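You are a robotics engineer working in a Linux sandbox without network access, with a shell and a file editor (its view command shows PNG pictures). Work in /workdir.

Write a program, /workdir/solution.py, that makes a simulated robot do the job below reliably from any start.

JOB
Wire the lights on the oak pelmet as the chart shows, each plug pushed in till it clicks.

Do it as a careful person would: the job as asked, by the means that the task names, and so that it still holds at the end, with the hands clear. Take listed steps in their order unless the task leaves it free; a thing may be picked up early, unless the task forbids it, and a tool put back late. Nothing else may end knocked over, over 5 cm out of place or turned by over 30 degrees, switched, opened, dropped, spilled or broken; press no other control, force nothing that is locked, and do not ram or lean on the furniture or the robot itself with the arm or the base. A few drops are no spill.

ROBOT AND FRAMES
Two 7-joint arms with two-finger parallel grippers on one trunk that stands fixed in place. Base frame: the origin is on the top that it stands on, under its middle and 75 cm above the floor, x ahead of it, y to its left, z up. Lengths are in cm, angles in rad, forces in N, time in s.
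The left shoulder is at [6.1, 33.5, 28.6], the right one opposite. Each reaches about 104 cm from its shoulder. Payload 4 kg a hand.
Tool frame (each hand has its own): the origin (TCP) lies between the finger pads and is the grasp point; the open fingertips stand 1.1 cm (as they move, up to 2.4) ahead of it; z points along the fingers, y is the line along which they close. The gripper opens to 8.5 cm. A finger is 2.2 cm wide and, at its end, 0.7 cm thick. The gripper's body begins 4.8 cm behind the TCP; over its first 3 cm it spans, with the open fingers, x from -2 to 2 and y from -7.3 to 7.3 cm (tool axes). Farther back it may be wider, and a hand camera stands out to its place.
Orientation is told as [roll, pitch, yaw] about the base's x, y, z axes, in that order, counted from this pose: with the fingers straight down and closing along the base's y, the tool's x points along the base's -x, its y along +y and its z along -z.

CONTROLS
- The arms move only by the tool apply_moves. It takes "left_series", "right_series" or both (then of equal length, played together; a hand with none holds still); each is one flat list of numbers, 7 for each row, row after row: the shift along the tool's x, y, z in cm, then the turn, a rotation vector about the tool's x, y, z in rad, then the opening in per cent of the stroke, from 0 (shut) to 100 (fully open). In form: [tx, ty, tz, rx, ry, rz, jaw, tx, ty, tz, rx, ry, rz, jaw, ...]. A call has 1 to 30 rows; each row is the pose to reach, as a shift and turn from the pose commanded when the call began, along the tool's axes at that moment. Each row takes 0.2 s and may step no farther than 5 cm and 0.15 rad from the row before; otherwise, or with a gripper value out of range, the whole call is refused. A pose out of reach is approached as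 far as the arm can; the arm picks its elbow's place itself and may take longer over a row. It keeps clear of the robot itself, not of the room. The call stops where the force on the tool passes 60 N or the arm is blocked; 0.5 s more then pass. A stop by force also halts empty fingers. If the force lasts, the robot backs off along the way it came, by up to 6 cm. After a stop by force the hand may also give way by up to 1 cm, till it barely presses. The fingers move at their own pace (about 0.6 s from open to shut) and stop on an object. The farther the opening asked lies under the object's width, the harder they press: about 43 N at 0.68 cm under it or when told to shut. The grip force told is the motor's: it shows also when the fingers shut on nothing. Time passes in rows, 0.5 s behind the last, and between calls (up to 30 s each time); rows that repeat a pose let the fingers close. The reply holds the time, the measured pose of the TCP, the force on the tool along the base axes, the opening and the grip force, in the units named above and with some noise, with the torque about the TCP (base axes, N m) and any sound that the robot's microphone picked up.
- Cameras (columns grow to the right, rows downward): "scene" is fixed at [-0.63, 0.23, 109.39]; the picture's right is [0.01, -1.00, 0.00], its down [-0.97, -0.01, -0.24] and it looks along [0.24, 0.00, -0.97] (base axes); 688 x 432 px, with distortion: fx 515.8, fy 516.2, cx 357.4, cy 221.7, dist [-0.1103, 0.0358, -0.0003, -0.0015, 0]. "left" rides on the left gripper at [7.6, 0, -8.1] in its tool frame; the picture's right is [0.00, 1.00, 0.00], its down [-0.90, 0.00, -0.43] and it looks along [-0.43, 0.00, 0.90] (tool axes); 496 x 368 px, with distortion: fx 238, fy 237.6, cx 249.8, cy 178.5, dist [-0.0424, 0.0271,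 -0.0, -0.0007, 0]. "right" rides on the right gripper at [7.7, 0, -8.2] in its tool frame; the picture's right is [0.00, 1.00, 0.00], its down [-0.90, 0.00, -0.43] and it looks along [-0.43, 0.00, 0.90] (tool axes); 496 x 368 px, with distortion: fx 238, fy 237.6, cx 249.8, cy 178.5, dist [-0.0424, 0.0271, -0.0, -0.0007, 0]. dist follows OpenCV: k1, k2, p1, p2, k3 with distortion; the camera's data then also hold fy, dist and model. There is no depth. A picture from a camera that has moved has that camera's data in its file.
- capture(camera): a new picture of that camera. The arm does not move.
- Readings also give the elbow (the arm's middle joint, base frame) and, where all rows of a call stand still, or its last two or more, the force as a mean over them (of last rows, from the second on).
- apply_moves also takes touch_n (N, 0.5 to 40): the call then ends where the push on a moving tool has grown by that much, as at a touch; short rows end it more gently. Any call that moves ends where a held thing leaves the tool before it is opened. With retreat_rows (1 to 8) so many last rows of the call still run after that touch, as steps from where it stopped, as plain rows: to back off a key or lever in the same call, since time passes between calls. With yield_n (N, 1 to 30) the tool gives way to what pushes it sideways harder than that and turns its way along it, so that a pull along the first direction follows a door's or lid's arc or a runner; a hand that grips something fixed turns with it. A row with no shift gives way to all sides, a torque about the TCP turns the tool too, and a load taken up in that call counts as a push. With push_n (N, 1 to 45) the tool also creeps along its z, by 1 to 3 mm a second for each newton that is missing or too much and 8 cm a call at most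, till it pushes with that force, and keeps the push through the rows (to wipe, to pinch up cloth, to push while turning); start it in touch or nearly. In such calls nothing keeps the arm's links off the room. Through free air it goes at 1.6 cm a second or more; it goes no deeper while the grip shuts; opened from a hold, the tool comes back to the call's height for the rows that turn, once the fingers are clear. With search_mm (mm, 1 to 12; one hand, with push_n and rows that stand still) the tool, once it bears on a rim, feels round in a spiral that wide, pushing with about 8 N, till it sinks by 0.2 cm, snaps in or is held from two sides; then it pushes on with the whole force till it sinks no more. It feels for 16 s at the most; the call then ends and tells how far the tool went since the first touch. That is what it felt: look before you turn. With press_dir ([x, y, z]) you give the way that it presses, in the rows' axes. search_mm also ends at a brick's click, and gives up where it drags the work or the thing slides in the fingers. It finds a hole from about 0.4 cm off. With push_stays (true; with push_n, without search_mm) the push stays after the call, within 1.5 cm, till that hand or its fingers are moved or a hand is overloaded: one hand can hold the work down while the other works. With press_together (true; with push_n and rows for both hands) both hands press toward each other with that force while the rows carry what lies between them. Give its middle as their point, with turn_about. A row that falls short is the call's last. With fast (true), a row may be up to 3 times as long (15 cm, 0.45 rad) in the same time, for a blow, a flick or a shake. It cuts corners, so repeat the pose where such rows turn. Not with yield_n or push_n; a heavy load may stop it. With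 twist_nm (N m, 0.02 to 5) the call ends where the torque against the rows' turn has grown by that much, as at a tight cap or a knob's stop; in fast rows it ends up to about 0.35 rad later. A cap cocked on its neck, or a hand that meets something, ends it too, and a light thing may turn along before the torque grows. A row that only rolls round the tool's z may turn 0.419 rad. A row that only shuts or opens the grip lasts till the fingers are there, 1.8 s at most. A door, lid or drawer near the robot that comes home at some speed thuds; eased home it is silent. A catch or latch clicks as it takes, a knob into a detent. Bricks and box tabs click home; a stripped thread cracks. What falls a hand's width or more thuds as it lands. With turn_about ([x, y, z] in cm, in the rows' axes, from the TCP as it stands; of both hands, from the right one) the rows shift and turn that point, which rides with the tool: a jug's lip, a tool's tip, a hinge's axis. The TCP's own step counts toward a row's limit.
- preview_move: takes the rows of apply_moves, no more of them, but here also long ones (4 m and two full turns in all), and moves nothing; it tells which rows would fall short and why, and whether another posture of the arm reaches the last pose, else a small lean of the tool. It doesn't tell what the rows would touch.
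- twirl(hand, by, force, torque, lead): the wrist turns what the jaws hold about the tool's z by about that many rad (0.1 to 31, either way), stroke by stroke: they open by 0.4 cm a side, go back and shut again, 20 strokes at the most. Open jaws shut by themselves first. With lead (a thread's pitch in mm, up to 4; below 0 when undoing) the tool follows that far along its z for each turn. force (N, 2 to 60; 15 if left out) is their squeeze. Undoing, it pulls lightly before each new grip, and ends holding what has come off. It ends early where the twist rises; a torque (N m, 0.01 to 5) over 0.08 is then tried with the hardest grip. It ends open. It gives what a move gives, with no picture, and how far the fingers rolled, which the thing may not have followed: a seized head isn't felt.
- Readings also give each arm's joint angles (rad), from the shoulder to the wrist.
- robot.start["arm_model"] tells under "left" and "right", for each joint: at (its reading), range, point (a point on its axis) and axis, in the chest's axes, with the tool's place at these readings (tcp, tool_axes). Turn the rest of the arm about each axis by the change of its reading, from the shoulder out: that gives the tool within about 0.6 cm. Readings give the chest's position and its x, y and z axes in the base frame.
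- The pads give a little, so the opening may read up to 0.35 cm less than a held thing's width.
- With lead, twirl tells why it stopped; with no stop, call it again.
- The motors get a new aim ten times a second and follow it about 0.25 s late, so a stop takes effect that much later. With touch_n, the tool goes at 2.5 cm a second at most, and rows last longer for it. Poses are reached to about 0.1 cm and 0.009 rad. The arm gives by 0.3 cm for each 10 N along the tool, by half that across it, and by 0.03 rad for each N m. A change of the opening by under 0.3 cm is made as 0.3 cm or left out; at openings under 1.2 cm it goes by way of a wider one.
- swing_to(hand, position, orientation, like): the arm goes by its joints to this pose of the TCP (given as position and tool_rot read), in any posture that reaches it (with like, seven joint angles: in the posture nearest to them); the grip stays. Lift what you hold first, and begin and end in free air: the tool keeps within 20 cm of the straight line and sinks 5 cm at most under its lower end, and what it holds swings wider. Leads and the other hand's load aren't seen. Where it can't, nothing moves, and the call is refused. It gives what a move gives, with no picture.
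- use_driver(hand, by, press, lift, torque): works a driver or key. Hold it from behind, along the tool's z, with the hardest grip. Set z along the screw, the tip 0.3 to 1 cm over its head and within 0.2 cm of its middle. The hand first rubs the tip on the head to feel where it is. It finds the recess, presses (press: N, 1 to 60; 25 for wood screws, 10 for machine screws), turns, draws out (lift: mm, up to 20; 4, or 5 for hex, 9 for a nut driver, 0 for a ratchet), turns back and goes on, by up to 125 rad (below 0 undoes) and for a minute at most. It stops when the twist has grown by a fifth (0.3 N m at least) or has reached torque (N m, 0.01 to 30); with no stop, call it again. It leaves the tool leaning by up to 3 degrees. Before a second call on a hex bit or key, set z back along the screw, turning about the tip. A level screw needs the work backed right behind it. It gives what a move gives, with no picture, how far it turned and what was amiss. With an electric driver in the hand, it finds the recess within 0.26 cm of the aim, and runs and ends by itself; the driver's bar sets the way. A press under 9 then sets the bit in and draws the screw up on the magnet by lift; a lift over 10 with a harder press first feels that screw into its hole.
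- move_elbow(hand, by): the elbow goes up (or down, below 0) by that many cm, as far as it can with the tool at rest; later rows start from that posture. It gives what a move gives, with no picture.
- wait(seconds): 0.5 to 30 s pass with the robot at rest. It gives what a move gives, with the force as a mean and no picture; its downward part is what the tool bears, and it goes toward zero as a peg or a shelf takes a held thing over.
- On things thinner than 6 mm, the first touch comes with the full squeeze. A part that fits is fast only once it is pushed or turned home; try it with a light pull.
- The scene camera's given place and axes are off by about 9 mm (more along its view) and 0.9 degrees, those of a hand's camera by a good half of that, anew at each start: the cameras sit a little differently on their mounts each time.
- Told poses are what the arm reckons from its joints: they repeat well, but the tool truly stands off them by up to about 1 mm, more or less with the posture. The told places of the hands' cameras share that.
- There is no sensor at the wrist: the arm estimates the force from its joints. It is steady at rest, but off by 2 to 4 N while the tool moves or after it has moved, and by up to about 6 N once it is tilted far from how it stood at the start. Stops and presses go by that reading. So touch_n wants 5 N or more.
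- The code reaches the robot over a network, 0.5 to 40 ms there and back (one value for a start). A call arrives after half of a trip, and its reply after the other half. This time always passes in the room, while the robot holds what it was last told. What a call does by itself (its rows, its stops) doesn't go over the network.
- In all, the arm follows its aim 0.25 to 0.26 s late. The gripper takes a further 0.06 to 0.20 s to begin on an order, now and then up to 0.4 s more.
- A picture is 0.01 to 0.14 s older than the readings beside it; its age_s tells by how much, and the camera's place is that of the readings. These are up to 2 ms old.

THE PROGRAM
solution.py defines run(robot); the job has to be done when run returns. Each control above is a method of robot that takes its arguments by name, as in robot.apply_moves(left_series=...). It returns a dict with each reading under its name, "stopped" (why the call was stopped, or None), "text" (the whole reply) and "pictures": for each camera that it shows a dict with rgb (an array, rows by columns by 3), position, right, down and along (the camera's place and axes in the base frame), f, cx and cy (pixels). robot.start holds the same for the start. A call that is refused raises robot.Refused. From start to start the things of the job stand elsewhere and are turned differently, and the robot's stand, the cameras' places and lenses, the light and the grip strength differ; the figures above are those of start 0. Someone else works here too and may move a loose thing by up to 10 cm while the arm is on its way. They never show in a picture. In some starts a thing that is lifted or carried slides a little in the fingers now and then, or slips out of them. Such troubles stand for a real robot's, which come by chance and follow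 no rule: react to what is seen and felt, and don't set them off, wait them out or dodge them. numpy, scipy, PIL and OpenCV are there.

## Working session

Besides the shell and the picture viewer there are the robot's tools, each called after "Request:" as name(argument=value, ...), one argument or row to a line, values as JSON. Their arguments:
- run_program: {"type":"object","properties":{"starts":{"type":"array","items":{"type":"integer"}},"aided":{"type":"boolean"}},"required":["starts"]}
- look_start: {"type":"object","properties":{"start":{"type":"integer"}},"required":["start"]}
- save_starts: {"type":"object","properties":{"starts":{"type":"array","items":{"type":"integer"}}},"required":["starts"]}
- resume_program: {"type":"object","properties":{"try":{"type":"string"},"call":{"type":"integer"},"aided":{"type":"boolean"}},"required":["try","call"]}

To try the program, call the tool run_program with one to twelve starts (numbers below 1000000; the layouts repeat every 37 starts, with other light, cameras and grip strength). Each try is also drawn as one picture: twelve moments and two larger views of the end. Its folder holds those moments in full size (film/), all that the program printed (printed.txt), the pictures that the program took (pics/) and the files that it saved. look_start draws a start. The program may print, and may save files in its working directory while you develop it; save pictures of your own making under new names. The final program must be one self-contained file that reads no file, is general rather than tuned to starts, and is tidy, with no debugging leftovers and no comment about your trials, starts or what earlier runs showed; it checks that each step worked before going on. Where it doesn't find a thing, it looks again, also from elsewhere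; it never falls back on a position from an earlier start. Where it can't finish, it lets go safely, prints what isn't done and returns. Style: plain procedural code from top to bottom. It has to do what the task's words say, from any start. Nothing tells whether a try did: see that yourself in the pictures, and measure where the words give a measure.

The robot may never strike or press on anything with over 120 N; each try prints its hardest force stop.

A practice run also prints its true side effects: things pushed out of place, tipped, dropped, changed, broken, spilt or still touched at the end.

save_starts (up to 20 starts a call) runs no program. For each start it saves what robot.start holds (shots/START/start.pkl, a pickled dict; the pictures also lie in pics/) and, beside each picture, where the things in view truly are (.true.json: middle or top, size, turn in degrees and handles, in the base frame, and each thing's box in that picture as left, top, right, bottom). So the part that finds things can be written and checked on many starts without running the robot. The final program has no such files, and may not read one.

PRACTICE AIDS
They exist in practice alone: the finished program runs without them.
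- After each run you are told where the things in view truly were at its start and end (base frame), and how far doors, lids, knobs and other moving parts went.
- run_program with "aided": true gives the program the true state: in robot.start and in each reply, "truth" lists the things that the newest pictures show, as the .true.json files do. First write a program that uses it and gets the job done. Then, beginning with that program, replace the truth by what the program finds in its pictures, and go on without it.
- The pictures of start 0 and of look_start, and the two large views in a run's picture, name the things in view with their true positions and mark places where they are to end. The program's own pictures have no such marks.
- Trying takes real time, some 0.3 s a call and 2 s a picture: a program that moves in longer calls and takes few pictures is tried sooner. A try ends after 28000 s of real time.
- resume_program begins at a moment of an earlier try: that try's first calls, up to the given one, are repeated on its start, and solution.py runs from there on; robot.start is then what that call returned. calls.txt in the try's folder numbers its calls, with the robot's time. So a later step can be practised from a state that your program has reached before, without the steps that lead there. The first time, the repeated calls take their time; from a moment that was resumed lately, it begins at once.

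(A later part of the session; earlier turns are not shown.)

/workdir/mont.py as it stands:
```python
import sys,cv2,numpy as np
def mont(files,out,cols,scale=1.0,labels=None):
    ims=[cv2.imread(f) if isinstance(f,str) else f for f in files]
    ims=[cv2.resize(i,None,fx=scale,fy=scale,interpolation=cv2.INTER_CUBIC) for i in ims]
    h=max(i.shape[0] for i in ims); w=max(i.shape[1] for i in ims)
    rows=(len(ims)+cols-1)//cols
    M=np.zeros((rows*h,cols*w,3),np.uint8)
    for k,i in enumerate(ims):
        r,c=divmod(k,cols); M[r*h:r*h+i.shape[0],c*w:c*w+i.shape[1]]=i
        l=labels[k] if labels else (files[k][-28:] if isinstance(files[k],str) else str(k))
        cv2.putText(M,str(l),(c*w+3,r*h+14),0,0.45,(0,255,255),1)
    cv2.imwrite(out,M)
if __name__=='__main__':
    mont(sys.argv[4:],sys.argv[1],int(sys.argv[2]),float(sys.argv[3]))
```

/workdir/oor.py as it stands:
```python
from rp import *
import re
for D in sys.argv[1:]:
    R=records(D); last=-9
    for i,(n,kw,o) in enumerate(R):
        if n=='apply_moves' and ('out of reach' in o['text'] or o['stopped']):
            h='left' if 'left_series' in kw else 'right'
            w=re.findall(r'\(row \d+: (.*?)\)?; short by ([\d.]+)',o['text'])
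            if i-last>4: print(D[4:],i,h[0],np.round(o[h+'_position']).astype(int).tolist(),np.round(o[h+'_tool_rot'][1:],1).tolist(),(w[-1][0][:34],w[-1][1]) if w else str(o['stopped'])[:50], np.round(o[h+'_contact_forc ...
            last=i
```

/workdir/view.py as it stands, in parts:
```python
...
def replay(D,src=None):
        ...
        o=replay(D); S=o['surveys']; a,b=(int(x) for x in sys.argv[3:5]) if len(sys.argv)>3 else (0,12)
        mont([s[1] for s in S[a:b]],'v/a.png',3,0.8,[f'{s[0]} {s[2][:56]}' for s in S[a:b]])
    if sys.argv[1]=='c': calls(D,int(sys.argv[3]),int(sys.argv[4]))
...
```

Request:
run_program(
  starts=[23,19,11,22,35,6],
  aided=true,
)

```text
start 23: the program ran to its end; ended at 730 s after 438 calls; force stops 0; side effects: none; picture: runs/012_start23/film.png
truly, at the start (base frame, cm): black lead middle [28.9, 30.0, 0.7]; black plug middle [31.7, 24.3, 0.7], turned -91.0 degrees; red lead middle [18.6, 16.7, 0.3]; red plug middle [25.5, 22.1, 0.7], turned -79.0 degrees; red plug middle [27.0, 14.3, 0.7], turned -79.0 degrees; white lead middle [17.6, -13.6, 0.3]; white plug middle [24.4, -4.2, 0.7], turned -76.0 degrees; white plug middle [27.9, -18.7, 0.7], turned -77.0 degrees; blue lead middle [21.3, -13.5, 0.4]; blue plug middle [34.7, -14.0, 0.7], turned -130.0 degrees; blue plug middle [21.4, -25.8, 1.0], turned -134.0 degrees; yellow lead middle [24.8, -27.0, 0.3]; yellow plug middle [33.5, -26.1, 0.7], turned -111.0 degrees; yellow plug middle [30.6, -33.5, 0.7], turned -111.0 degrees; wiring chart middle [62.4, 24.3, 12.1], turned -89.0 degrees; note clip middle [42.6, -45.0, 3.4], turned -90.0 degrees
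truly, at the end (base frame, cm): black lead middle [31.3, 28.7, 1.5]; black plug middle [38.1, 24.3, 3.1], turned -90.0 degrees; red lead middle [30.7, 2.6, 1.5]; red plug middle [38.1, 7.5, 3.1], turned -90.0 degrees; red plug middle [38.1, -2.3, 3.2], turned -90.0 degrees; white lead middle [36.4, 9.6, 1.5]; white plug middle [38.1, 1.1, 3.2], turned -90.0 degrees; white plug middle [38.1, 20.7, 3.1], turned -90.0 degrees; blue lead middle [31.9, -23.3, 1.6]; blue plug middle [38.1, -9.1, 3.1], turned -90.0 degrees; blue plug middle [38.0, -37.5, 3.1], turned -91.0 degrees; yellow lead middle [30.5, -10.5, 1.9]; yellow plug middle [38.1, -5.7, 3.1], turned -90.0 degrees; yellow plug middle [38.0, -15.5, 3.1], turned -90.0 degrees; coin cup middle [32.1, -60.9, 2.7], turned -89.0 degrees; coin cup middle [32.1, -53.7, 2.7], turned -92.0 degrees
DIN l; (r-0.0 t0.2); unreached; S1 l; DOUT r; (r0.8 t0.6); gap 1.85; SIN r!; SIN r; L1 r; S1 r; L2 r; unreached; S2 l!; S2 r; L3 r; unreached; S3 l!; S3 r; left: set()

start 19: the program ran to its end; ended at 706 s after 421 calls; force stops 0; side effects: none; picture: runs/012_start19/film.png
truly, at the start (base frame, cm): black lead middle [29.7, 23.2, 0.7]; black plug middle [33.8, 16.6, 0.7], turned -92.0 degrees; red lead middle [18.6, 1.4, 0.4]; red plug middle [25.8, 6.4, 0.7], turned -82.0 degrees; red plug middle [26.8, -1.6, 0.7], turned -83.0 degrees; white lead middle [24.3, -4.5, 0.3]; white plug middle [33.1, 3.0, 0.7], turned -90.0 degrees; white plug middle [33.1, -12.0, 0.7], turned -90.0 degrees; blue lead middle [20.7, -22.1, 0.3]; blue plug middle [31.6, -15.7, 0.7], turned -102.0 degrees; blue plug middle [28.2, -32.4, 0.7], turned -102.0 degrees; yellow lead middle [20.5, -41.8, 0.3];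 yellow plug middle [27.7, -36.8, 0.7], turned -83.0 degrees; yellow plug middle [28.7, -44.8, 0.7], turned -83.0 degrees; note clip middle [42.6, -50.0, 3.4], turned -90.0 degrees; note clip middle [42.6, -55.0, 3.4], turned -90.0 degrees
truly, at the end (base frame, cm): black lead middle [31.3, 23.7, 1.5]; black plug middle [38.1, 19.3, 3.1], turned -90.0 degrees; red lead middle [36.0, -1.2, 1.6]; red plug middle [38.1, -7.3, 3.1], turned -90.0 degrees; red plug middle [38.1, 2.5, 3.1], turned -90.0 degrees; white lead middle [36.2, 5.4, 1.4]; white plug middle [38.1, -3.9, 3.1], turned -90.0 degrees; white plug middle [38.1, 15.7, 3.1], turned -90.0 degrees; blue lead middle [24.3, -29.9, 0.6]; blue plug middle [33.9, -42.2, 1.0], turned -3.0 degrees; blue plug middle [27.4, -17.7, 0.8], turned 119.0 degrees; yellow lead middle [36.2, -14.4, 1.6]; yellow plug middle [38.1, -20.5, 3.0], turned -90.0 degrees; yellow plug middle [38.1, -10.7, 3.1], turned -90.0 degrees; note clip middle [42.6, -50.0, 3.4], turned -90.0 degrees; coin cup middle [32.1, -51.5, 2.7], turned -88.0 degrees
DIN l; S1 l; L1 l; DOUT r; SIN r; L2 r; S2 l; unreached; L3 r!; unseen; L3 r; (r0.9 t0.6); unreached; L3 r!; blue aside l; gap 1.88; L3 r!; high; L3 r!; gap 1.88; L3 r!; left: {'SPLITTER 3', 'LAMP 3'}

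start 11: the program ran to its end; ended at 777 s after 497 calls; force stops 0; side effects: none; picture: runs/012_start11/film.png
truly, at the start (base frame, cm): black lead middle [23.5, 35.6, 0.7]; black plug middle [25.4, 29.7, 0.7], turned -94.0 degrees; red lead middle [12.5, 12.2, 0.3]; red plug middle [20.1, 7.9, 0.7], turned -92.0 degrees; white lead middle [15.6, 6.9, 0.3]; white plug middle [27.1, 11.5, 0.7], turned -123.0 degrees; white plug middle [19.0, -1.2, 0.7], turned -123.0 degrees; blue lead middle [17.2, -11.4, 0.3]; blue plug middle [29.8, -10.6, 0.7], turned -129.0 degrees; blue plug middle [19.2, -23.9, 0.7], turned -129.0 degrees; yellow lead middle [20.2, -24.8, 0.3]; yellow plug middle [27.7, -20.3, 0.7], turned -86.0 degrees; yellow plug middle [28.2, -28.3, 0.7], turned -86.0 degrees; wiring chart middle [56.6, 29.8, 12.1], turned -90.0 degrees; sealant gun middle [67.5, -9.0, 12.6], turned 180.0 degrees; note clip middle [37.6, -40.0, 3.4], turned -90.0 degrees
truly, at the end (base frame, cm): black lead middle [26.3, 33.7, 1.6]; black plug middle [33.1, 29.3, 3.1], turned -90.0 degrees; red lead middle [25.6, 7.9, 2.7]; red plug middle [33.1, 2.7, 3.1], turned -90.0 degrees; red plug middle [33.0, 12.5, 3.1], turned 90.0 degrees; white lead middle [26.2, 15.1, 1.8]; white plug middle [33.1, 6.1, 3.1], turned -90.0 degrees; white plug middle [33.1, 25.7, 3.1], turned -90.0 degrees; blue lead middle [27.1, -18.3, 1.2]; blue plug middle [33.1, -4.1, 3.1], turned -91.0 degrees; blue plug middle [33.1, -32.5, 3.1], turned -91.0 degrees; yellow lead middle [31.3, -6.7, 1.8]; yellow plug middle [33.1, -10.5, 3.1], turned -91.0 degrees; yellow plug middle [33.1, -0.7, 3.1], turned -90.0 degrees; note clip middle [37.6, -40.0, 3.4],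 turned -90.0 degrees; coin cup middle [27.1, -41.5, 2.7], turned -88.0 degrees
DIN l; unreached; S1 l; S1 r; L1 r; unreached; DOUT l!; S2 r; unreached; yellow aside l!; unreached; yellow aside l!; unreached; yellow aside l!; L3 r; unreached; S3 l!; (r0.3 t0.2); blue aside r; unseen; S3 l!; L2 r; S3 r; DOUT r; (r0.4 t0.3); SIN r; left: set()

start 22: the program ran to its end; ended at 678 s after 405 calls; force stops 0; side effects: none; picture: runs/012_start22/film.png
truly, at the start (base frame, cm): black lead middle [28.2, 46.3, 0.7]; black plug middle [29.5, 41.0, 0.7], turned -93.0 degrees; red lead middle [16.5, 22.5, 0.3]; red plug middle [24.6, 25.8, 0.7], turned -95.0 degrees; red plug middle [24.0, 17.9, 0.7], turned -95.0 degrees; white lead middle [21.2, 1.7, 0.3]; white plug middle [28.4, 10.6, 0.7], turned -80.0 degrees; white plug middle [31.4, -4.0, 0.7], turned -80.0 degrees; blue lead middle [19.1, -3.0, 0.3]; blue plug middle [28.3, 5.6, 0.7], turned -89.0 degrees; blue plug middle [28.6, -11.5, 0.7], turned -90.0 degrees; yellow lead middle [26.2, -17.3, 0.3]; yellow plug middle [34.6, -14.9, 0.7], turned -102.0 degrees; yellow plug middle [33.0, -22.8, 0.7], turned -102.0 degrees; wiring chart middle [62.4, 39.5, 12.1], turned -90.0 degrees; sealant gun middle [72.5, 1.0, 12.6], turned -180.0 degrees
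truly, at the end (base frame, cm): black lead middle [31.3, 43.8, 1.6]; black plug middle [38.1, 39.3, 3.1], turned -90.0 degrees; red lead middle [35.8, 18.6, 1.8]; red plug middle [38.1, 12.7, 3.1], turned -90.0 degrees; red plug middle [38.1, 22.5, 3.2], turned -90.0 degrees; white lead middle [31.7, 26.7, 1.3]; white plug middle [38.0, 16.1, 3.2], turned -90.0 degrees; white plug middle [38.1, 35.7, 3.1], turned -90.0 degrees; blue lead middle [31.9, -8.3, 1.5]; blue plug middle [38.1, 5.9, 3.1], turned -90.0 degrees; blue plug middle [38.1, -22.5, 3.0], turned -91.0 degrees; yellow lead middle [30.7, 4.3, 1.6]; yellow plug middle [38.1, 9.3, 3.2], turned -90.0 degrees; yellow plug middle [38.1, -0.5, 3.1], turned -90.0 degrees; cash drawer case middle [33.9, -66.5, 3.0], turned -90.0 degrees; coin cup middle [32.1, -45.9, 2.7], turned -89.0 degrees
DIN l; S1 l; L1 r; DOUT l; SIN r; L2 r; S2 l; L3 l; S3 l; left: set()

start 35: the program ran to its end; ended at 618 s after 379 calls; force stops 0; side effects: none; picture: runs/012_start35/film.png
truly, at the start (base frame, cm): black lead middle [28.8, 27.3, 0.7]; black plug middle [31.1, 23.1, 0.7], turned -89.0 degrees; red lead middle [24.9, 13.0, 0.3]; red plug middle [33.1, 16.1, 0.7], turned -97.0 degrees; red plug middle [32.2, 8.1, 0.7], turned -97.0 degrees; white lead middle [23.3, -15.0, 0.4]; white plug middle [31.7, -7.1, 0.7], turned -86.0 degrees; white plug middle [32.5, -22.0, 0.7], turned -87.0 degrees; blue lead middle [22.9, -24.1, 0.3]; blue plug middle [33.2, -16.7, 0.7], turned -98.0 degrees; blue plug middle [31.1, -33.7, 0.7], turned -96.0 degrees; yellow lead middle [25.6, -41.3, 0.3]; yellow plug middle [33.5, -37.6, 0.7], turned -93.0 degrees; yellow plug middle [33.1, -45.6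, 0.7], turned -93.0 degrees; note clip middle [42.6, -50.0, 3.4], turned -90.0 degrees; note clip middle [42.6, -55.0, 3.4], turned -90.0 degrees
truly, at the end (base frame, cm): black lead middle [31.3, 23.7, 1.6]; black plug middle [38.1, 19.3, 3.1], turned -90.0 degrees; red lead middle [30.6, -2.4, 1.5]; red plug middle [38.1, 2.5, 3.1], turned -90.0 degrees; red plug middle [38.0, -7.3, 3.1], turned -90.0 degrees; white lead middle [36.6, 5.4, 2.7]; white plug middle [38.1, -3.9, 3.1], turned -90.0 degrees; white plug middle [38.1, 15.7, 3.0], turned -90.0 degrees; blue lead middle [32.1, -28.2, 1.7]; blue plug middle [38.1, -42.5, 3.1], turned -90.0 degrees; blue plug middle [38.1, -14.1, 3.1], turned -90.0 degrees; yellow lead middle [30.6, -15.8, 2.2]; yellow plug middle [38.1, -10.7, 3.1], turned -90.0 degrees; yellow plug middle [38.1, -20.5, 3.1], turned -90.0 degrees; coin cup middle [32.1, -58.7, 2.7], turned -92.0 degrees; coin cup middle [23.5, -58.7, 2.7], turned -87.0 degrees
DIN l; S1 l; L1 l; DOUT r; SIN r; L2 r; S2 l; unreached; L3 r!; L3 r; (r0.4 t0.3); S3 l; left: set()

start 6: the program ran to its end; ended at 628 s after 393 calls; force stops 0; side effects: none; picture: runs/012_start6/film.png
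truly, at the start (base frame, cm): black lead middle [28.9, 45.6, 0.7]; black plug middle [31.9, 40.3, 0.7], turned -93.0 degrees; red lead middle [18.7, 33.4, 0.3]; red plug middle [27.4, 33.4, 0.7], turned -117.0 degrees; red plug middle [23.8, 26.3, 0.7], turned -117.0 degrees; white lead middle [15.3, 7.3, 0.3]; white plug middle [22.3, 16.5, 0.7], turned -77.0 degrees; white plug middle [25.6, 1.9, 0.7], turned -77.0 degrees; blue lead middle [17.6, -13.0, 0.3]; blue plug middle [27.7, -5.5, 0.7], turned -96.0 degrees; blue plug middle [26.0, -22.4, 0.7], turned -96.0 degrees; yellow lead middle [26.6, -20.5, 0.3]; yellow plug middle [34.7, -15.6, 0.7], turned -97.0 degrees; yellow plug middle [33.6, -23.5, 0.7], turned -98.0 degrees; wiring chart middle [63.1, 39.3, 12.1], turned -92.0 degrees; note clip middle [42.6, -30.0, 3.4], turned -90.0 degrees
truly, at the end (base frame, cm): black lead middle [31.4, 43.5, 1.5]; black plug middle [38.1, 39.3, 3.1], turned -90.0 degrees; red lead middle [30.6, 17.6, 1.7]; red plug middle [38.0, 22.5, 3.1], turned -90.0 degrees; red plug middle [38.1, 12.7, 3.2], turned -90.0 degrees; white lead middle [22.2, 24.8, 0.4]; white plug middle [33.4, 30.4, 0.8], turned -103.0 degrees; white plug middle [25.0, 10.8, 0.7], turned -143.0 degrees; blue lead middle [31.8, -8.3, 1.7]; blue plug middle [38.1, 5.9, 3.1], turned -90.0 degrees; blue plug middle [38.1, -22.5, 3.1], turned -91.0 degrees; yellow lead middle [30.9, 3.0, 1.5]; yellow plug middle [38.1, 9.3, 3.1], turned -90.0 degrees; yellow plug middle [38.1, -0.5, 3.0], turned -90.0 degrees; cash drawer case middle [33.9, -66.5, 3.0], turned -90.0 degrees; coin cup middle [32.1, -45.9, 2.7], turned -89.0 degrees
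DIN l; L1 l; S1 r; unreached; DOUT l; S2 r; L2 r; unreached; DOUT l!; L3 r; S3 l; (r0.2 t0.0); unreached; DOUT l!; unreached; DOUT l!; unreached; DOUT l!; unreached; DOUT l!; unreached; DOUT l!; left: {'DIMMER OUT', 'SPLITTER IN'}
```

```bash
cd /workdir; python3 oor.py 012_start{23,19,11,35,6} | cut -c1-110 | head -50; python3 - <<'E'
from view import *
S=[]
for D,I in (('012_start23',(1,2,3,4,5,6)),('012_start19',(2,3,4,5,6,7,8,9,10)),('012_start22',(2,4,5))):
    o=replay(D)['surveys']; S+=[o[i] for i in I]
mont([s[1] for s in S],'v/a.png',3,0.8,[f'{s[0]} {s[2][:56]}' for s in S])
E
```

```text
start23 93 l [30, 4, 20] [-0.0, -0.8] ('joint 1 at its end (1 is at the sh', '0.6') 
start23 170 r [20, -5, 14] [0.0, -3.0] ("the arm would meet the robot's bod", '0.4') 
start23 301 l [24, 8, 14] [0.0, 1.5] ('joint 1 at its end (1 is at the sh', '0.4') 
start23 355 r [33, -11, 46] [0.4, -0.0] ('joint 5, 6 at its end (1 is at the', '1.2') 
start23 380 l [30, 2, 15] [0.1, 0.8] ('joint 1 at its end (1 is at the sh', '2.4') 
start23 430 l [38, 4, 13] [0.5, 0.0] ('joint 1 at its end (1 is at the sh', '3.1') 
start19 245 r [37, -25, 20] [0.5, -0.0] ('joint 3, 7 at its end (1 is at the', '2.7') 
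start19 273 r [36, -29, 20] [0.4, -0.1] ('joint 1, 3, 7 at its end (1 is at ', '3.0') 
start19 282 r [36, -30, 20] [0.4, -0.2] ('joint 1, 7 at its end (1 is at the', '1.5') 
start19 312 r [33, -38, 17] [-0.0, -0.4] ('joint 1, 7 at its end (1 is at the', '1.0') 
start19 336 r [31, -43, 9] [0.2, -3.0] ('joint 1, 4 at its end (1 is at the', '0.8') 
start19 341 r [38, -25, 20] [0.5, -0.0] ('joint 3, 7 at its end (1 is at the', '2.7') 
start19 360 r [36, -29, 20] [0.4, -0.1] ('joint 1, 3, 7 at its end (1 is at ', '3.0') 
start19 366 r [36, -29, 20] [0.4, -0.1] ('joint 1, 3, 7 at its end (1 is at ', '2.8') 
start19 382 r [37, -25, 20] [0.5, -0.0] ('joint 3, 7 at its end (1 is at the', '2.7') 
start19 387 r [36, -20, 17] [0.3, 0.2] ('joint 3, 7 at its end (1 is at the', '0.6') 
start19 398 r [38, -24, 20] [0.5, 0.0] ('joint 3, 7 at its end (1 is at the', '3.8') 
start19 416 r [37, -25, 20] [0.5, -0.0] ('joint 3, 7 at its end (1 is at the', '2.7') 
start19 421 r [37, -29, 19] [0.4, -0.1] ('joint 1, 3, 7 at its end (1 is at ', '3.7') 
start11 94 l [27, 6, 16] [-0.0, -0.7] ('joint 1 at its end (1 is at the sh', '0.7') 
start11 103 l [34, 6, 9] [0.0, -0.0] ('joint 1 at its end (1 is at the sh', '1.6') 
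start11 180 l [27, 7, 16] [0.2, -0.4] ('joint 1 at its end (1 is at the sh', '1.6') 
start11 227 l [27, 3, 16] [0.2, 0.2] ('joint 1 at its end (1 is at the sh', '1.2') 
start11 240 l [27, 3, 16] [0.2, 0.2] ('joint 1 at its end (1 is at the sh', '1.5') 
start11 253 l [27, 3, 16] [0.2, 0.2] ('joint 1 at its end (1 is at the sh', '1.3') 
start11 301 l [29, 4, 15] [0.1, 0.6] ('joint 1 at its end (1 is at the sh', '2.2') 
start11 336 l [25, 5, 15] [0.1, 0.7] ('joint 1 at its end (1 is at the sh', '1.2') 
start11 350 r [11, -14, 10] [-0.0, 2.9] ('joint 4 at its end (1 is at the sh', '0.8') 
start11 382 r [22, -2, 9] [0.0, 0.9] ('joint 3, 7 at its end (1 is at the', '1.2') 
start11 469 r [32, -24, 12] [0.5, -0.0] ('joint 3, 7 at its end (1 is at the', '4.1') 
start11 480 r [32, -29, 20] [0.5, -0.1] ('joint 1, 3, 7 at its end (1 is at ', '3.6') 
start35 241 r [37, -25, 20] [0.5, -0.0] ('joint 3, 7 at its end (1 is at the', '2.7') 
start35 267 r [36, -29, 20] [0.4, -0.1] ('joint 1, 3, 7 at its end (1 is at ', '3.0') 
start35 276 r [36, -30, 20] [0.4, -0.2] ('joint 1, 7 at its end (1 is at the', '1.5') 
start6 110 l [38, 25, 20] [0.5, 0.0] ('joint 3, 7 at its end (1 is at the', '1.4') 
start6 137 l [36, 30, 20] [0.4, 0.2] ('joint 1, 7 at its end (1 is at the', '2.7') 
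start6 146 l [36, 31, 20] [0.4, 0.2] ('joint 1, 7 at its end (1 is at the', '2.0') 
start6 162 l [33, 33, 14] [0.2, 0.3] ('joint 1, 7 at its end (1 is at the', '1.0') 
start6 205 l [36, 30, 20] [0.4, 0.2] ('joint 1, 7 at its end (1 is at the', '2.7') 
start6 214 l [36, 31, 20] [0.4, 0.2] ('joint 1, 7 at its end (1 is at the', '2.0') 
start6 238 l [36, 33, 20] [0.4, 0.3] ('joint 1, 7 at its end (1 is at the', '3.0') 
start6 247 l [35, 34, 20] [0.4, 0.3] ('joint 1, 7 at its end (1 is at the', '1.0') 
start6 287 l [36, 30, 20] [0.4, 0.2] ('joint 1, 7 at its end (1 is at the', '2.7') 
start6 296 l [36, 31, 20] [0.4, 0.2] ('joint 1, 7 at its end (1 is at the', '2.0') 
start6 323 l [38, 24, 19] [0.5, 0.0] ('joint 3, 7 at its end (1 is at the', '1.4') 
start6 328 l [36, 21, 18] [0.4, -0.1] ('joint 3, 7 at its end (1 is at the', '1.8') 
start6 341 l [38, 25, 19] [0.5, 0.0] ('joint 3, 7 at its end (1 is at the', '0.8') 
start6 354 l [36, 21, 18] [0.4, -0.1] ('joint 3, 7 at its end (1 is at the', '1.8') 
start6 367 l [38, 25, 19] [0.5, -0.0] ('joint 3, 7 at its end (1 is at the', '0.8') 
start6 380 l [36, 21, 18] [0.4, -0.1] ('joint 3, 7 at its end (1 is at the', '1.8') 
```

View /workdir/v/a.png

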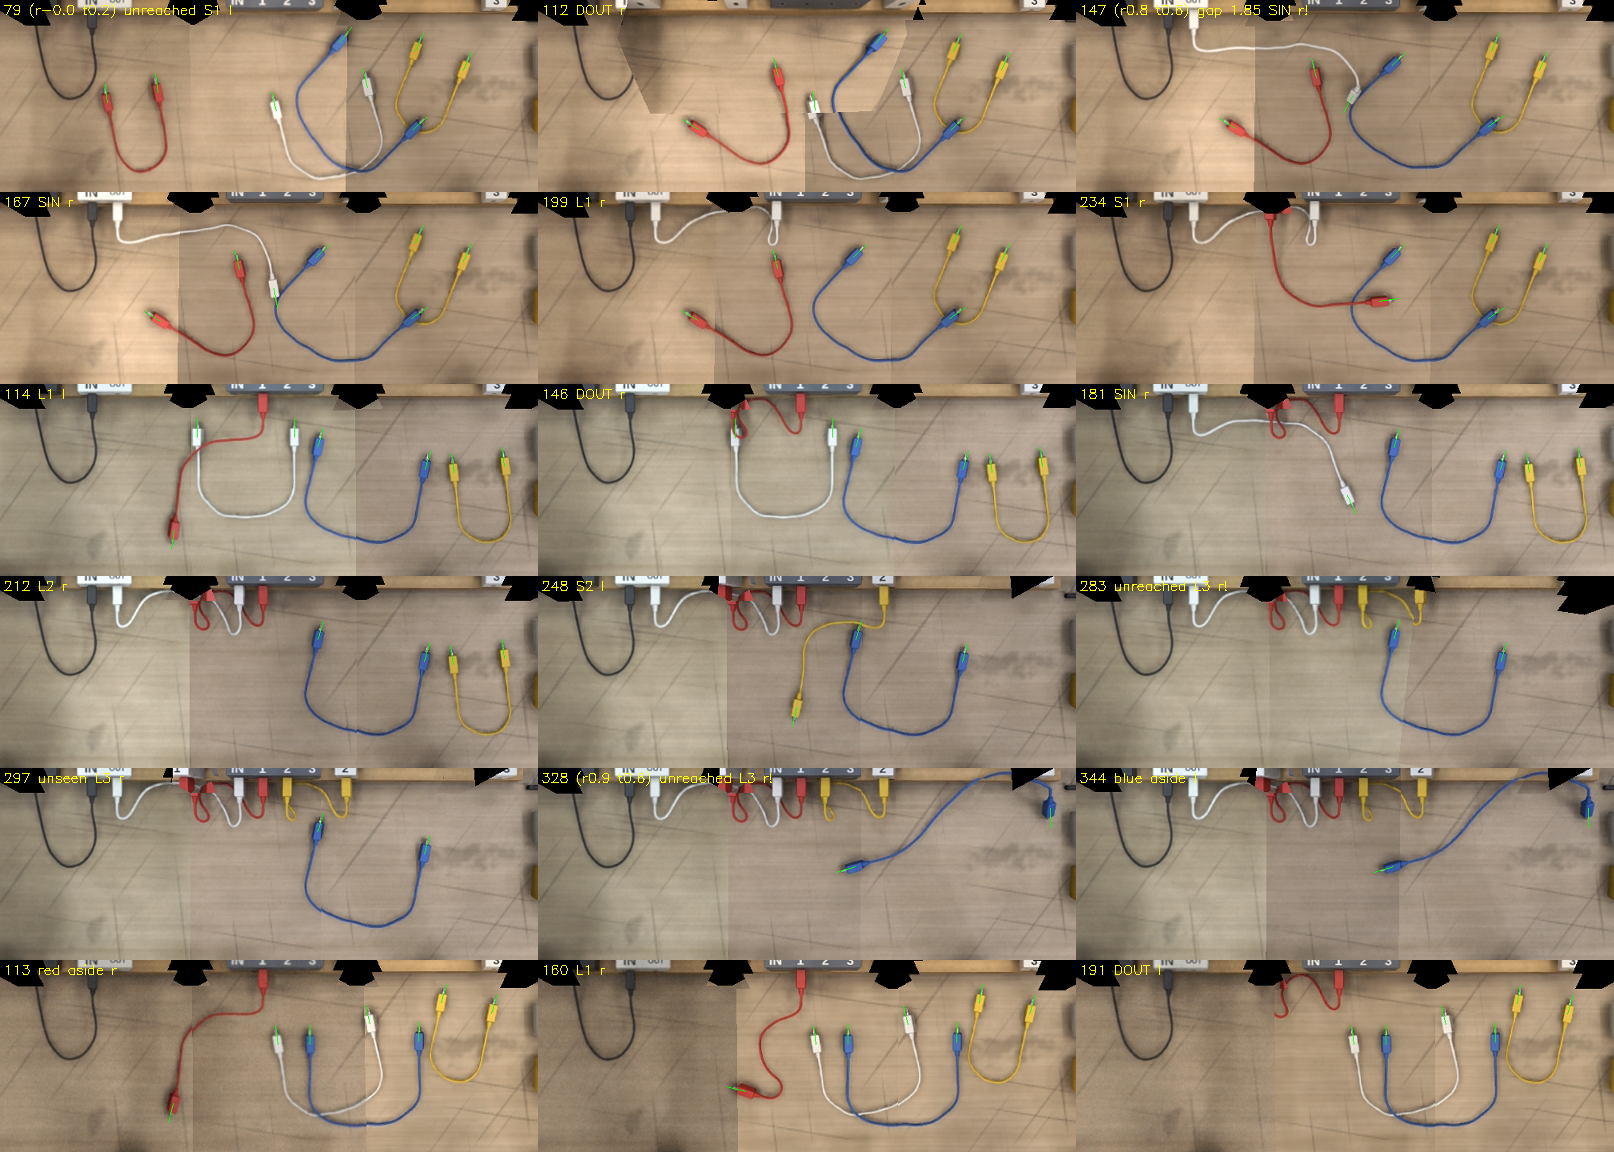

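```bash
cd /workdir && ls && ls runs vers && wc -l src/* && cat mk.sh && cat src/a_base.py
```

```text
ana.py
ba.py
ba2.py
cal.py
ex1.py
ex2.py
ex3.py
ex4.py
final.py
kin.py
lay.py
lib0.py
mk.sh
mont.py
oor.py
pics
plan.py
rect.py
rp.py
runs
sh.py
sh2.py
shots
solution.py
src
st.py
start0
t1.py
t2.py
t3.py
t4.py
t5.py
t6.py
v
vers
view.py
runs:
003_start0
004_start0
005_start0
006_start0
007_start0
007_start1
007_start2
008_start10
008_start11
008_start12
008_start3
008_start6
008_start9
009_start0
009_start11
009_start2
010_start0
010_start10
010_start19
010_start2
010_start5
010_start7
011_start10
011_start19
011_start21
011_start23
011_start3
011_start30
012_start11
012_start19
012_start22
012_start23
012_start35
012_start6

vers:
29_183458.py
29_185259.py
29_192622.py
29_194924.py
  381 src/a_base.py
  126 src/b_see.py
  230 src/c_plan.py
  260 src/d_act.py
   16 src/dev.py
   27 src/dev1.py
 1040 total
#!/bin/bash
cd /workdir; cat src/a_base.py src/b_see.py src/c_plan.py src/d_act.py > final.py
if [ "$1" = final ]; then cp final.py solution.py; else cat final.py src/dev.py > solution.py; fi
mkdir -p vers; cp final.py vers/$(date +%d_%H%M%S).py; python3 -c "import solution"
"""Wire the pelmet lights as the chart shows. Lengths in cm, angles in rad, base frame."""
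import itertools

import cv2
import numpy as np
from scipy.optimize import least_squares
from scipy.spatial.transform import Rotation

# The pelmet, in its own frame: x from the sockets' face, y to the left of the splitter's middle.
SOCKET_Y = {"DIMMER IN": 28.3, "DIMMER OUT": 24.7, "LAMP 1": 11.5, "SPLITTER IN": 5.1,
            "SPLITTER 1": 1.7, "SPLITTER 2": -1.7, "SPLITTER 3": -5.1, "LAMP 2": -11.5,
            "LAMP 3": -33.5}
SUPPLY_Y = 36.5
SOCKET_Z = 3.1
BOX_TOP_Z = 4.6
BOXES = [(38.5, 11.0, 5.0), (26.5, 7.4, 4.7), (0.0, 13.4, 4.0),      # middle, width, depth
         (11.5, 3.2, 6.0), (-11.5, 3.2, 6.0), (-33.5, 3.2, 6.0)]

# The chart: the sockets of each lead, left end first. The black lead is fixed to the supply.
CHART = {"black": ["DIMMER IN"], "red": ["LAMP 1", "SPLITTER 1"], "white": ["DIMMER OUT", "SPLITTER IN"],
         "yellow": ["SPLITTER 2", "LAMP 2"], "blue": ["SPLITTER 3", "LAMP 3"]}
LEAD_LENGTH = {"black": 29, "red": 26, "white": 36, "yellow": 26, "blue": 40}   # between the ends' middles
LOOP_DEPTH = {"black": 15.5, "red": 12.5, "white": 13.5, "yellow": 12.5, "blue": 12.5}   # once plugged in

# A plug lies with its axis this high; from its middle, the body ends at 1.35 and the pin at 2.3.
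PLUG_Z = 0.65
SEATED_X = -1.35

# How long to keep trying.
MAX_STEPS = 36
MAX_SETBACKS = 7   # steps with one lead that plug nothing in

# The robot.
SIDE = {"left": 1, "right": -1}
OTHER = {"left": "right", "right": "left"}
STROKE = 8.5
WRIST_BEHIND_TCP = 31.0
TIPS_AHEAD_OF_TCP = 2.35
ELBOW_OUT = [0.0, 0.35, -0.7, 1.5, 0.2, 1.4, 2.6]   # joint angles, alike for the mirrored arms


# ---------------------------------------------------------------- moving

def tool_axes(pitch, yaw, roll=0.0):
    return Rotation.from_euler("xyz", [roll, pitch, yaw]).as_matrix() @ np.diag([-1.0, 1.0, -1.0])


def heading(yaw):
    return np.array([np.cos(yaw), np.sin(yaw)])


def wrap(angle):
    return (angle + np.pi) % (2 * np.pi) - np.pi


def reading(job, hand, name):
    return np.array(job["reply"][f"{hand}_{name}"], float)


def adopt_measured_pose(job, hand):
    """Take the measured pose as the commanded one; the yaw keeps count of whole turns."""
    arm = job[hand]
    roll, pitch, yaw = reading(job, hand, "tool_rot")
    yaw = arm["pose"][4] + wrap(yaw - arm["pose"][4])
    arm["pose"] = np.array([*reading(job, hand, "position"), pitch, yaw, roll])


def move(job, hand, position=None, pitch=None, yaw=None, gap=None, step=4.0, hold=0, **options):
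    """Go straight to a pose (what is left out stays). Tells whether the hand got there."""
    arm = job[hand]
    goal = arm["pose"].copy()
    goal[5] = 0.0
    for index, value in ((slice(0, 3), position), (3, pitch), (4, yaw)):
        if value is not None:
            goal[index] = value
    if gap is not None:
        arm["gap"] = gap
    way = goal - arm["pose"]
    count = int(max(np.linalg.norm(way[:3]) / step, np.abs(way[3:]).sum() / 0.14)) + 1
    poses = [arm["pose"] + way * min(i / count, 1.0) for i in range(1, count + hold + 1)]
    for first in range(0, len(poses), 20):
        axes = tool_axes(*arm["pose"][3:])
        rows = []
        for pose in poses[first:first + 20]:
            turn = Rotation.from_matrix(axes.T @ tool_axes(*pose[3:])).as_rotvec()
            rows += [*(axes.T @ (pose[:3] - arm["pose"][:3])), *turn, 100 * arm["gap"] / STROKE]
        reply = job["robot"].apply_moves(**{f"{hand}_series": [float(v) for v in rows]}, **options)
        job["reply"] = reply
        job["heard"] += str(reply.get("heard") or "")
        arm["pose"] = pose
        if reply["stopped"] or "out of reach" in reply["text"]:
            adopt_measured_pose(job, hand)
            if reply["stopped"] or np.linalg.norm(arm["pose"][:3] - pose[:3]) > 0.5:
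                return False
    return True


def shift(job, hand, by, **options):
    return move(job, hand, job[hand]["pose"][:3] + by, **options)


def strain(hand, position, pitch, yaw):
    """How awkward a pose is for the arm: 0 where it is easy, infinite where it is out of reach."""
    wrist = position - WRIST_BEHIND_TCP * tool_axes(pitch, yaw)[:, 2] - [6.1, 33.5 * SIDE[hand], 28.6]
    stretch = np.linalg.norm(wrist)
    twist = SIDE[hand] * (yaw - np.arctan2(wrist[1], wrist[0]))
    across_trunk = SIDE[hand] * wrist[1] < -30 and wrist[0] < 0.24 * abs(wrist[1])
    if across_trunk or not (25.5 < stretch < 69 and -0.55 < twist < 5.0):
        return np.inf
    return max(0.0, -twist) + max(0.0, stretch - 55) / 20


def set_posture(job, hand):
    """Swing an empty hand, high over its own side, into the arm's posture that strain() reckons with."""
    try:
        job["reply"] = job["robot"].swing_to(hand=hand, position=[34.0, 28.0 * SIDE[hand], 30.0],
                                             orientation=[0.0, 0.0, 0.0], like=ELBOW_OUT)
    except job["robot"].Refused:
        return False
    job[hand]["pose"][4] = 0.0
    adopt_measured_pose(job, hand)
    return not job["reply"]["stopped"]


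def rise(job, hand):
    """Lift an empty hand clear of the pelmet, and take stock of its pose there."""
    x, y, z = job[hand]["pose"][:3]
    if z < 11:
        move(job, hand, [x, y, 11])
    adopt_measured_pose(job, hand)


def go_to_lookout(job, hand, y, x=-2.0, z=19.5):
    """Bring an empty hand to where its camera overlooks the bench at this place along the pelmet."""
    rise(job, hand)
    job[hand]["parked"] = False
    return move(job, hand, [*(job["pelmet"] + [x, y]), z], 0.5, 0.0, gap=STROKE, hold=1)


def park(job, hand):
    """Take an empty hand up and out to its own side."""
    side = SIDE[hand]
    if not job[hand]["parked"]:
        if side * job[hand]["pose"][1] < 12 or job[hand]["pose"][0] < 30:
            go_to_lookout(job, hand, side * 26)
        job[hand]["parked"] = move(job, hand, [30, side * 58, 20], 0.1, side * 0.8)


def call_in(job, hand):
    """Make room for this hand and bring it out of its parking place."""
    park(job, OTHER[hand])
    if job[hand]["parked"]:
        go_to_lookout(job, hand, SIDE[hand] * 26)
    job["active"], job["pelmet"] = hand, job[hand].get("pelmet", job["pelmet"])


# ---------------------------------------------------------------- pictures

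def look(job, hand):
    """A picture from a hand's camera, with the camera's and the tool's told poses."""
    picture = job["robot"].capture(camera=hand)["pictures"][hand]
    u, _, v = np.linalg.svd(np.array([picture["right"], picture["down"], picture["along"]]).T)
    roll, pitch, yaw = reading(job, hand, "tool_rot")
    return {"hand": hand, "rgb": np.asarray(picture["rgb"]), "dist": np.array(picture["dist"], float),
            "lens": np.array([[picture["f"], 0, picture["cx"]], [0, picture["fy"], picture["cy"]], [0, 0, 1]]),
            "position": np.array(picture["position"], float), "axes": u @ v, "mount": job[hand]["mount"],
            "tcp": reading(job, hand, "position"), "tool": tool_axes(pitch, yaw, roll)}


def camera_pose(view):
    """The told pose corrected by how the camera sits on its mount (a shift and a turn)."""
    mount = view["mount"]
    return view["position"] + view["axes"] @ mount[:3], view["axes"] @ cv2.Rodrigues(mount[3:].copy())[0]


def project(view, points):
    position, axes = camera_pose(view)
    local = (np.asarray(points, float) - position) @ axes
    x, y = np.moveaxis(np.clip(local[..., :2] / np.maximum(local[..., 2:], 0.1), -2, 2), -1, 0)
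    k1, k2, p1, p2, k3 = view["dist"]
    r2 = x * x + y * y
    radial = 1 + r2 * (k1 + r2 * (k2 + r2 * k3))
    lens = view["lens"]
    return np.stack([lens[0, 0] * (x * radial + 2 * p1 * x * y + p2 * (r2 + 2 * x * x)) + lens[0, 2],
                     lens[1, 1] * (y * radial + 2 * p2 * x * y + p1 * (r2 + 2 * y * y)) + lens[1, 2]], -1)


def bearings(view, pixels):
    """Unit vectors, in the camera's axes, of the rays through these pixels."""
    flat = cv2.undistortPoints(np.asarray(pixels, float).reshape(-1, 1, 2), view["lens"], view["dist"])[:, 0]
    rays = np.c_[flat, np.ones(len(flat))]
    return rays / np.linalg.norm(rays, axis=1, keepdims=True)


def behind_gripper(view, points, margin=0.4):
    """Which points the wide open gripper hides from the camera."""
    eye = (camera_pose(view)[0] - view["tcp"]) @ view["tool"]
    rays = (points - view["tcp"]) @ view["tool"] - eye
    hidden = np.zeros(points.shape[:-1], bool)
    for face in (1.2, 0.0, -1.2):
        crossing = eye + rays * ((face - eye[0]) / np.minimum(rays[..., :1], -1e-6))
        y, z = np.abs(crossing[..., 1]), crossing[..., 2]
        finger = (z < 1.1 + margin) & (y > 4.2 - margin) & (y < 5.3 + margin + 0.6 * (1.1 - z))
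        hidden |= finger | (z < margin - 2.8)
    return hidden


def sample(view, points):
    """The picture's colours at a grid of points, and which of them it shows."""
    pixels = project(view, points).astype(np.float32)
    height, width = view["rgb"].shape[:2]
    inside = np.all((pixels > 1) & (pixels < [width - 2, height - 2]), axis=-1)
    colours = cv2.remap(view["rgb"].astype(np.float32), pixels, None, cv2.INTER_LINEAR)
    return colours, inside


def level_grid(corner, size, z, scale):
    """Points of a level rectangle: rows run along x and columns along y, so many to the cm."""
    rows, columns = np.mgrid[:int(size[0] * scale), :int(size[1] * scale)]
    return np.dstack([corner[0] + rows / scale, corner[1] + columns / scale, np.full(rows.shape, z)])


def tones(colours):
    """Brightness, redness and blueness on a log scale."""
    red, green, blue = np.moveaxis(np.log(colours + 12.0), -1, 0)
    return np.dstack([(red + green + blue) / 3, red - green, blue - green])


# ---------------------------------------------------------------- finding the pelmet

def match_pelmet(views):
    """Where the row of grey, black and white boxes stands out best from the wood, and how well."""
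    scale, corner = 4, np.array([15.0, -80.0])
    grid = level_grid(corner, (45, 160), BOX_TOP_Z, scale)
    greyness, weight = np.zeros(grid.shape[:2], np.float32), np.zeros(grid.shape[:2], np.float32)
    for view in views:
        colours, seen = sample(view, grid)
        seen &= ~behind_gripper(view, grid, 1.0)
        tone = tones(colours)
        warmth = tone[..., 1] - tone[..., 2]
        greyness += seen * np.clip((np.median(warmth[seen]) - warmth) / 0.3, 0, 1)
        weight += seen
    greyness /= np.maximum(weight, 1)
    x, y, _ = np.moveaxis(level_grid((-3, -46), (10, 92), 0, scale), -1, 0)
    boxes, around = np.zeros(x.shape, bool), np.zeros(x.shape, bool)
    for middle, width, depth in BOXES:
        boxes |= (abs(y - middle) < width / 2) & (x > -0.3) & (x < depth)
        around |= (abs(y - middle) < width / 2 + 3) & (x < depth + 1)
    means = []
    for part in (boxes, around & ~boxes):
        total, count = (cv2.matchTemplate(image.astype(np.float32), part.astype(np.float32), cv2.TM_CCORR)
                        for image in (greyness, weight > 0))
        means.append(total / np.maximum(count, 0.6 * part.sum()))
    score = means[0] - means[1]
    best = np.unravel_index(np.argmax(score), score.shape)
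    return corner + np.array(best) / scale + [3, 46], score[best]


def find_pelmet(job):
    views = []
    for x, y in ((34, 17), (39, 28), (31, 14)):
        for hand, side in SIDE.items():
            move(job, hand, [x, side * y, 21], 0.2, 0.0, gap=STROKE)
            views.append(look(job, hand))
        job["pelmet"], score = match_pelmet(views)
        if score > 0.3:
            return True
    return False


def socket_place(job, socket):
    return np.array([*(job["pelmet"] + [0, SOCKET_Y[socket]]), SOCKET_Z])


def find_hole(view, guess, leeway):
    """The pixel of the dark hole that lies within the leeway of a point on the sockets' face."""
    scale, half = 25, int(25 * (leeway + 0.6))
    down, along = np.mgrid[-half:half + 1, -half:half + 1] / scale
    colours, seen = sample(view, guess + np.dstack([0 * down, along, down]))
    brightness = tones(colours)[..., 0]
    spot = cv2.GaussianBlur(brightness, (0, 0), 7) - cv2.GaussianBlur(brightness, (0, 0), 4)
    i, j = np.unravel_index(np.argmax(np.where(np.maximum(abs(down), abs(along)) <= leeway, spot, -1)), spot.shape)
    patch = spot[i - 1:i + 2, j - 1:j + 2]
    if not seen.all() or spot[i, j] < max(0.035, patch.max()):
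        return None
    i, j = (n + (a - c) / (2 * (a - 2 * b + c)) for n, (a, b, c) in ((i, patch[:, 1]), (j, patch[1])))
    return project(view, guess + np.array([0, j - half, i - half]) / scale)


def match_features(views):
    """For each pair of views, the bearings of the features that both show."""
    sift, found, pairs = cv2.SIFT_create(1500, contrastThreshold=0.02), [], []
    for view in views:
        grey = cv2.resize(cv2.cvtColor(view["rgb"], cv2.COLOR_RGB2GRAY), None, fx=2, fy=2,
                          interpolation=cv2.INTER_CUBIC)
        keys, descriptors = sift.detectAndCompute(grey, None)
        rays = bearings(view, [np.array(key.pt) / 2 - 0.375 for key in keys])
        position, axes = camera_pose(view)
        free = ~behind_gripper(view, position + 20 * rays @ axes.T, 1.0)
        found.append((rays[free], descriptors[free]))
    for i in range(len(views)):
        for j in range(i):
            matches = cv2.BFMatcher().knnMatch(found[i][1], found[j][1], k=2)
            good = [(a.queryIdx, a.trainIdx) for a, b in matches if a.distance < 0.65 * b.distance]
            if len(good) > 3:
                first, second = np.array(good).T
                pairs.append((i, j, found[i][0][first], found[j][0][second]))
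    return pairs


def ray_misses(views, pairs):
    """By how many pixels the rays of matched features fail to meet."""
    poses, misses = [camera_pose(view) for view in views], []
    for i, j, first, second in pairs:
        a, b, base = first @ poses[i][1].T, second @ poses[j][1].T, poses[j][0] - poses[i][0]
        spread = np.sqrt(np.sum(np.cross(a, base) ** 2 + np.cross(b, base) ** 2, axis=1))
        misses.append(views[i]["lens"][0, 0] * (np.cross(a, b) @ base) / spread)
    return np.concatenate(misses)


def fit_mount(job, hand, views):
    """Fit a camera's mount and the pelmet's place to several views; tells how many holes agree."""
    mount, pairs, holes = job[hand]["mount"], match_features(views), []

    def misfit(values):
        mount[:], job["pelmet"] = values[:6], values[6:]
        parts = [ray_misses(views, pairs), mount / [1, 1, 2, 0.02, 0.02, 0.02]]
        parts += [2 * (project(view, socket_place(job, socket)) - pixel) for view, socket, pixel in holes]
        return np.concatenate(parts)

    def solve(noise):
        result = least_squares(misfit, np.r_[mount, job["pelmet"]], loss="cauchy", f_scale=noise,
                               x_scale=[1, 1, 1, 0.05, 0.05, 0.05, 1, 1], max_nfev=30)
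        return misfit(result.x)

    for noise in (3.0, 1.0, 0.4):
        solve(noise)
    job["pelmet"] = vote_on_holes(job, views)
    for view in views:
        for socket in SOCKET_Y:
            place = socket_place(job, socket)
            ray = place - camera_pose(view)[0]
            if ray[0] > 0.33 * np.linalg.norm(ray) and not behind_gripper(view, place):
                pixel = find_hole(view, place, 0.4)
                if pixel is not None:
                    holes.append((view, socket, pixel))
    solve(2.0)
    misses = solve(0.6)[-2 * len(holes):].reshape(-1, 2) if holes else np.zeros((0, 2))
    return int(np.sum(np.linalg.norm(misses, axis=1) < 2.0))


def vote_on_holes(job, views):
    """The place of the pelmet, near the present guess, at which the most views see dark holes."""
    scale, votes = 12, 0.0
    grid = level_grid(job["pelmet"] - 2, (4, 4), SOCKET_Z, scale)
    for view in views:
        for y in SOCKET_Y.values():
            points = grid + [0, y, 0]
            colours, seen = sample(view, points)
            brightness = tones(colours)[..., 0]
            middle = cv2.GaussianBlur(brightness, (0, 0), 1.2)
            rim = cv2.morphologyEx(middle, cv2.MORPH_CLOSE, np.ones((11, 11)))
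            if seen.all():
                votes = votes + np.minimum(rim - middle, 0.4) * ~behind_gripper(view, points)
    return grid[np.unravel_index(np.argmax(votes), grid.shape[:2])][:2]


def calibrate(job, hand):
    """Look at the sockets from several poses to learn how the camera sits on its mount."""
    call_in(job, hand)
    views = []
    for middle in ((21, 6, 14) if hand == "left" else (-8, 4, -16)):
        for x, y, z, pitch, yaw in ((-2.5, 0, 16, 0.0, 0.0), (-3.5, -2, 9, 0.05, 0.4),
                                    (-3.5, 2, 9, 0.05, -0.4), (-1.0, 0, 11, 0.35, 0.0)):
            position = np.array([*(job["pelmet"] + [x, middle + y]), z])
            if strain(hand, position, pitch, yaw) < np.inf and move(job, hand, position, pitch, yaw, gap=STROKE):
                views.append(look(job, hand))
        if len(views) >= 6 and fit_mount(job, hand, views) >= 10:
            job[hand]["pelmet"] = job["pelmet"].copy()   # each arm reckons places a little differently
            return True
    return False
```

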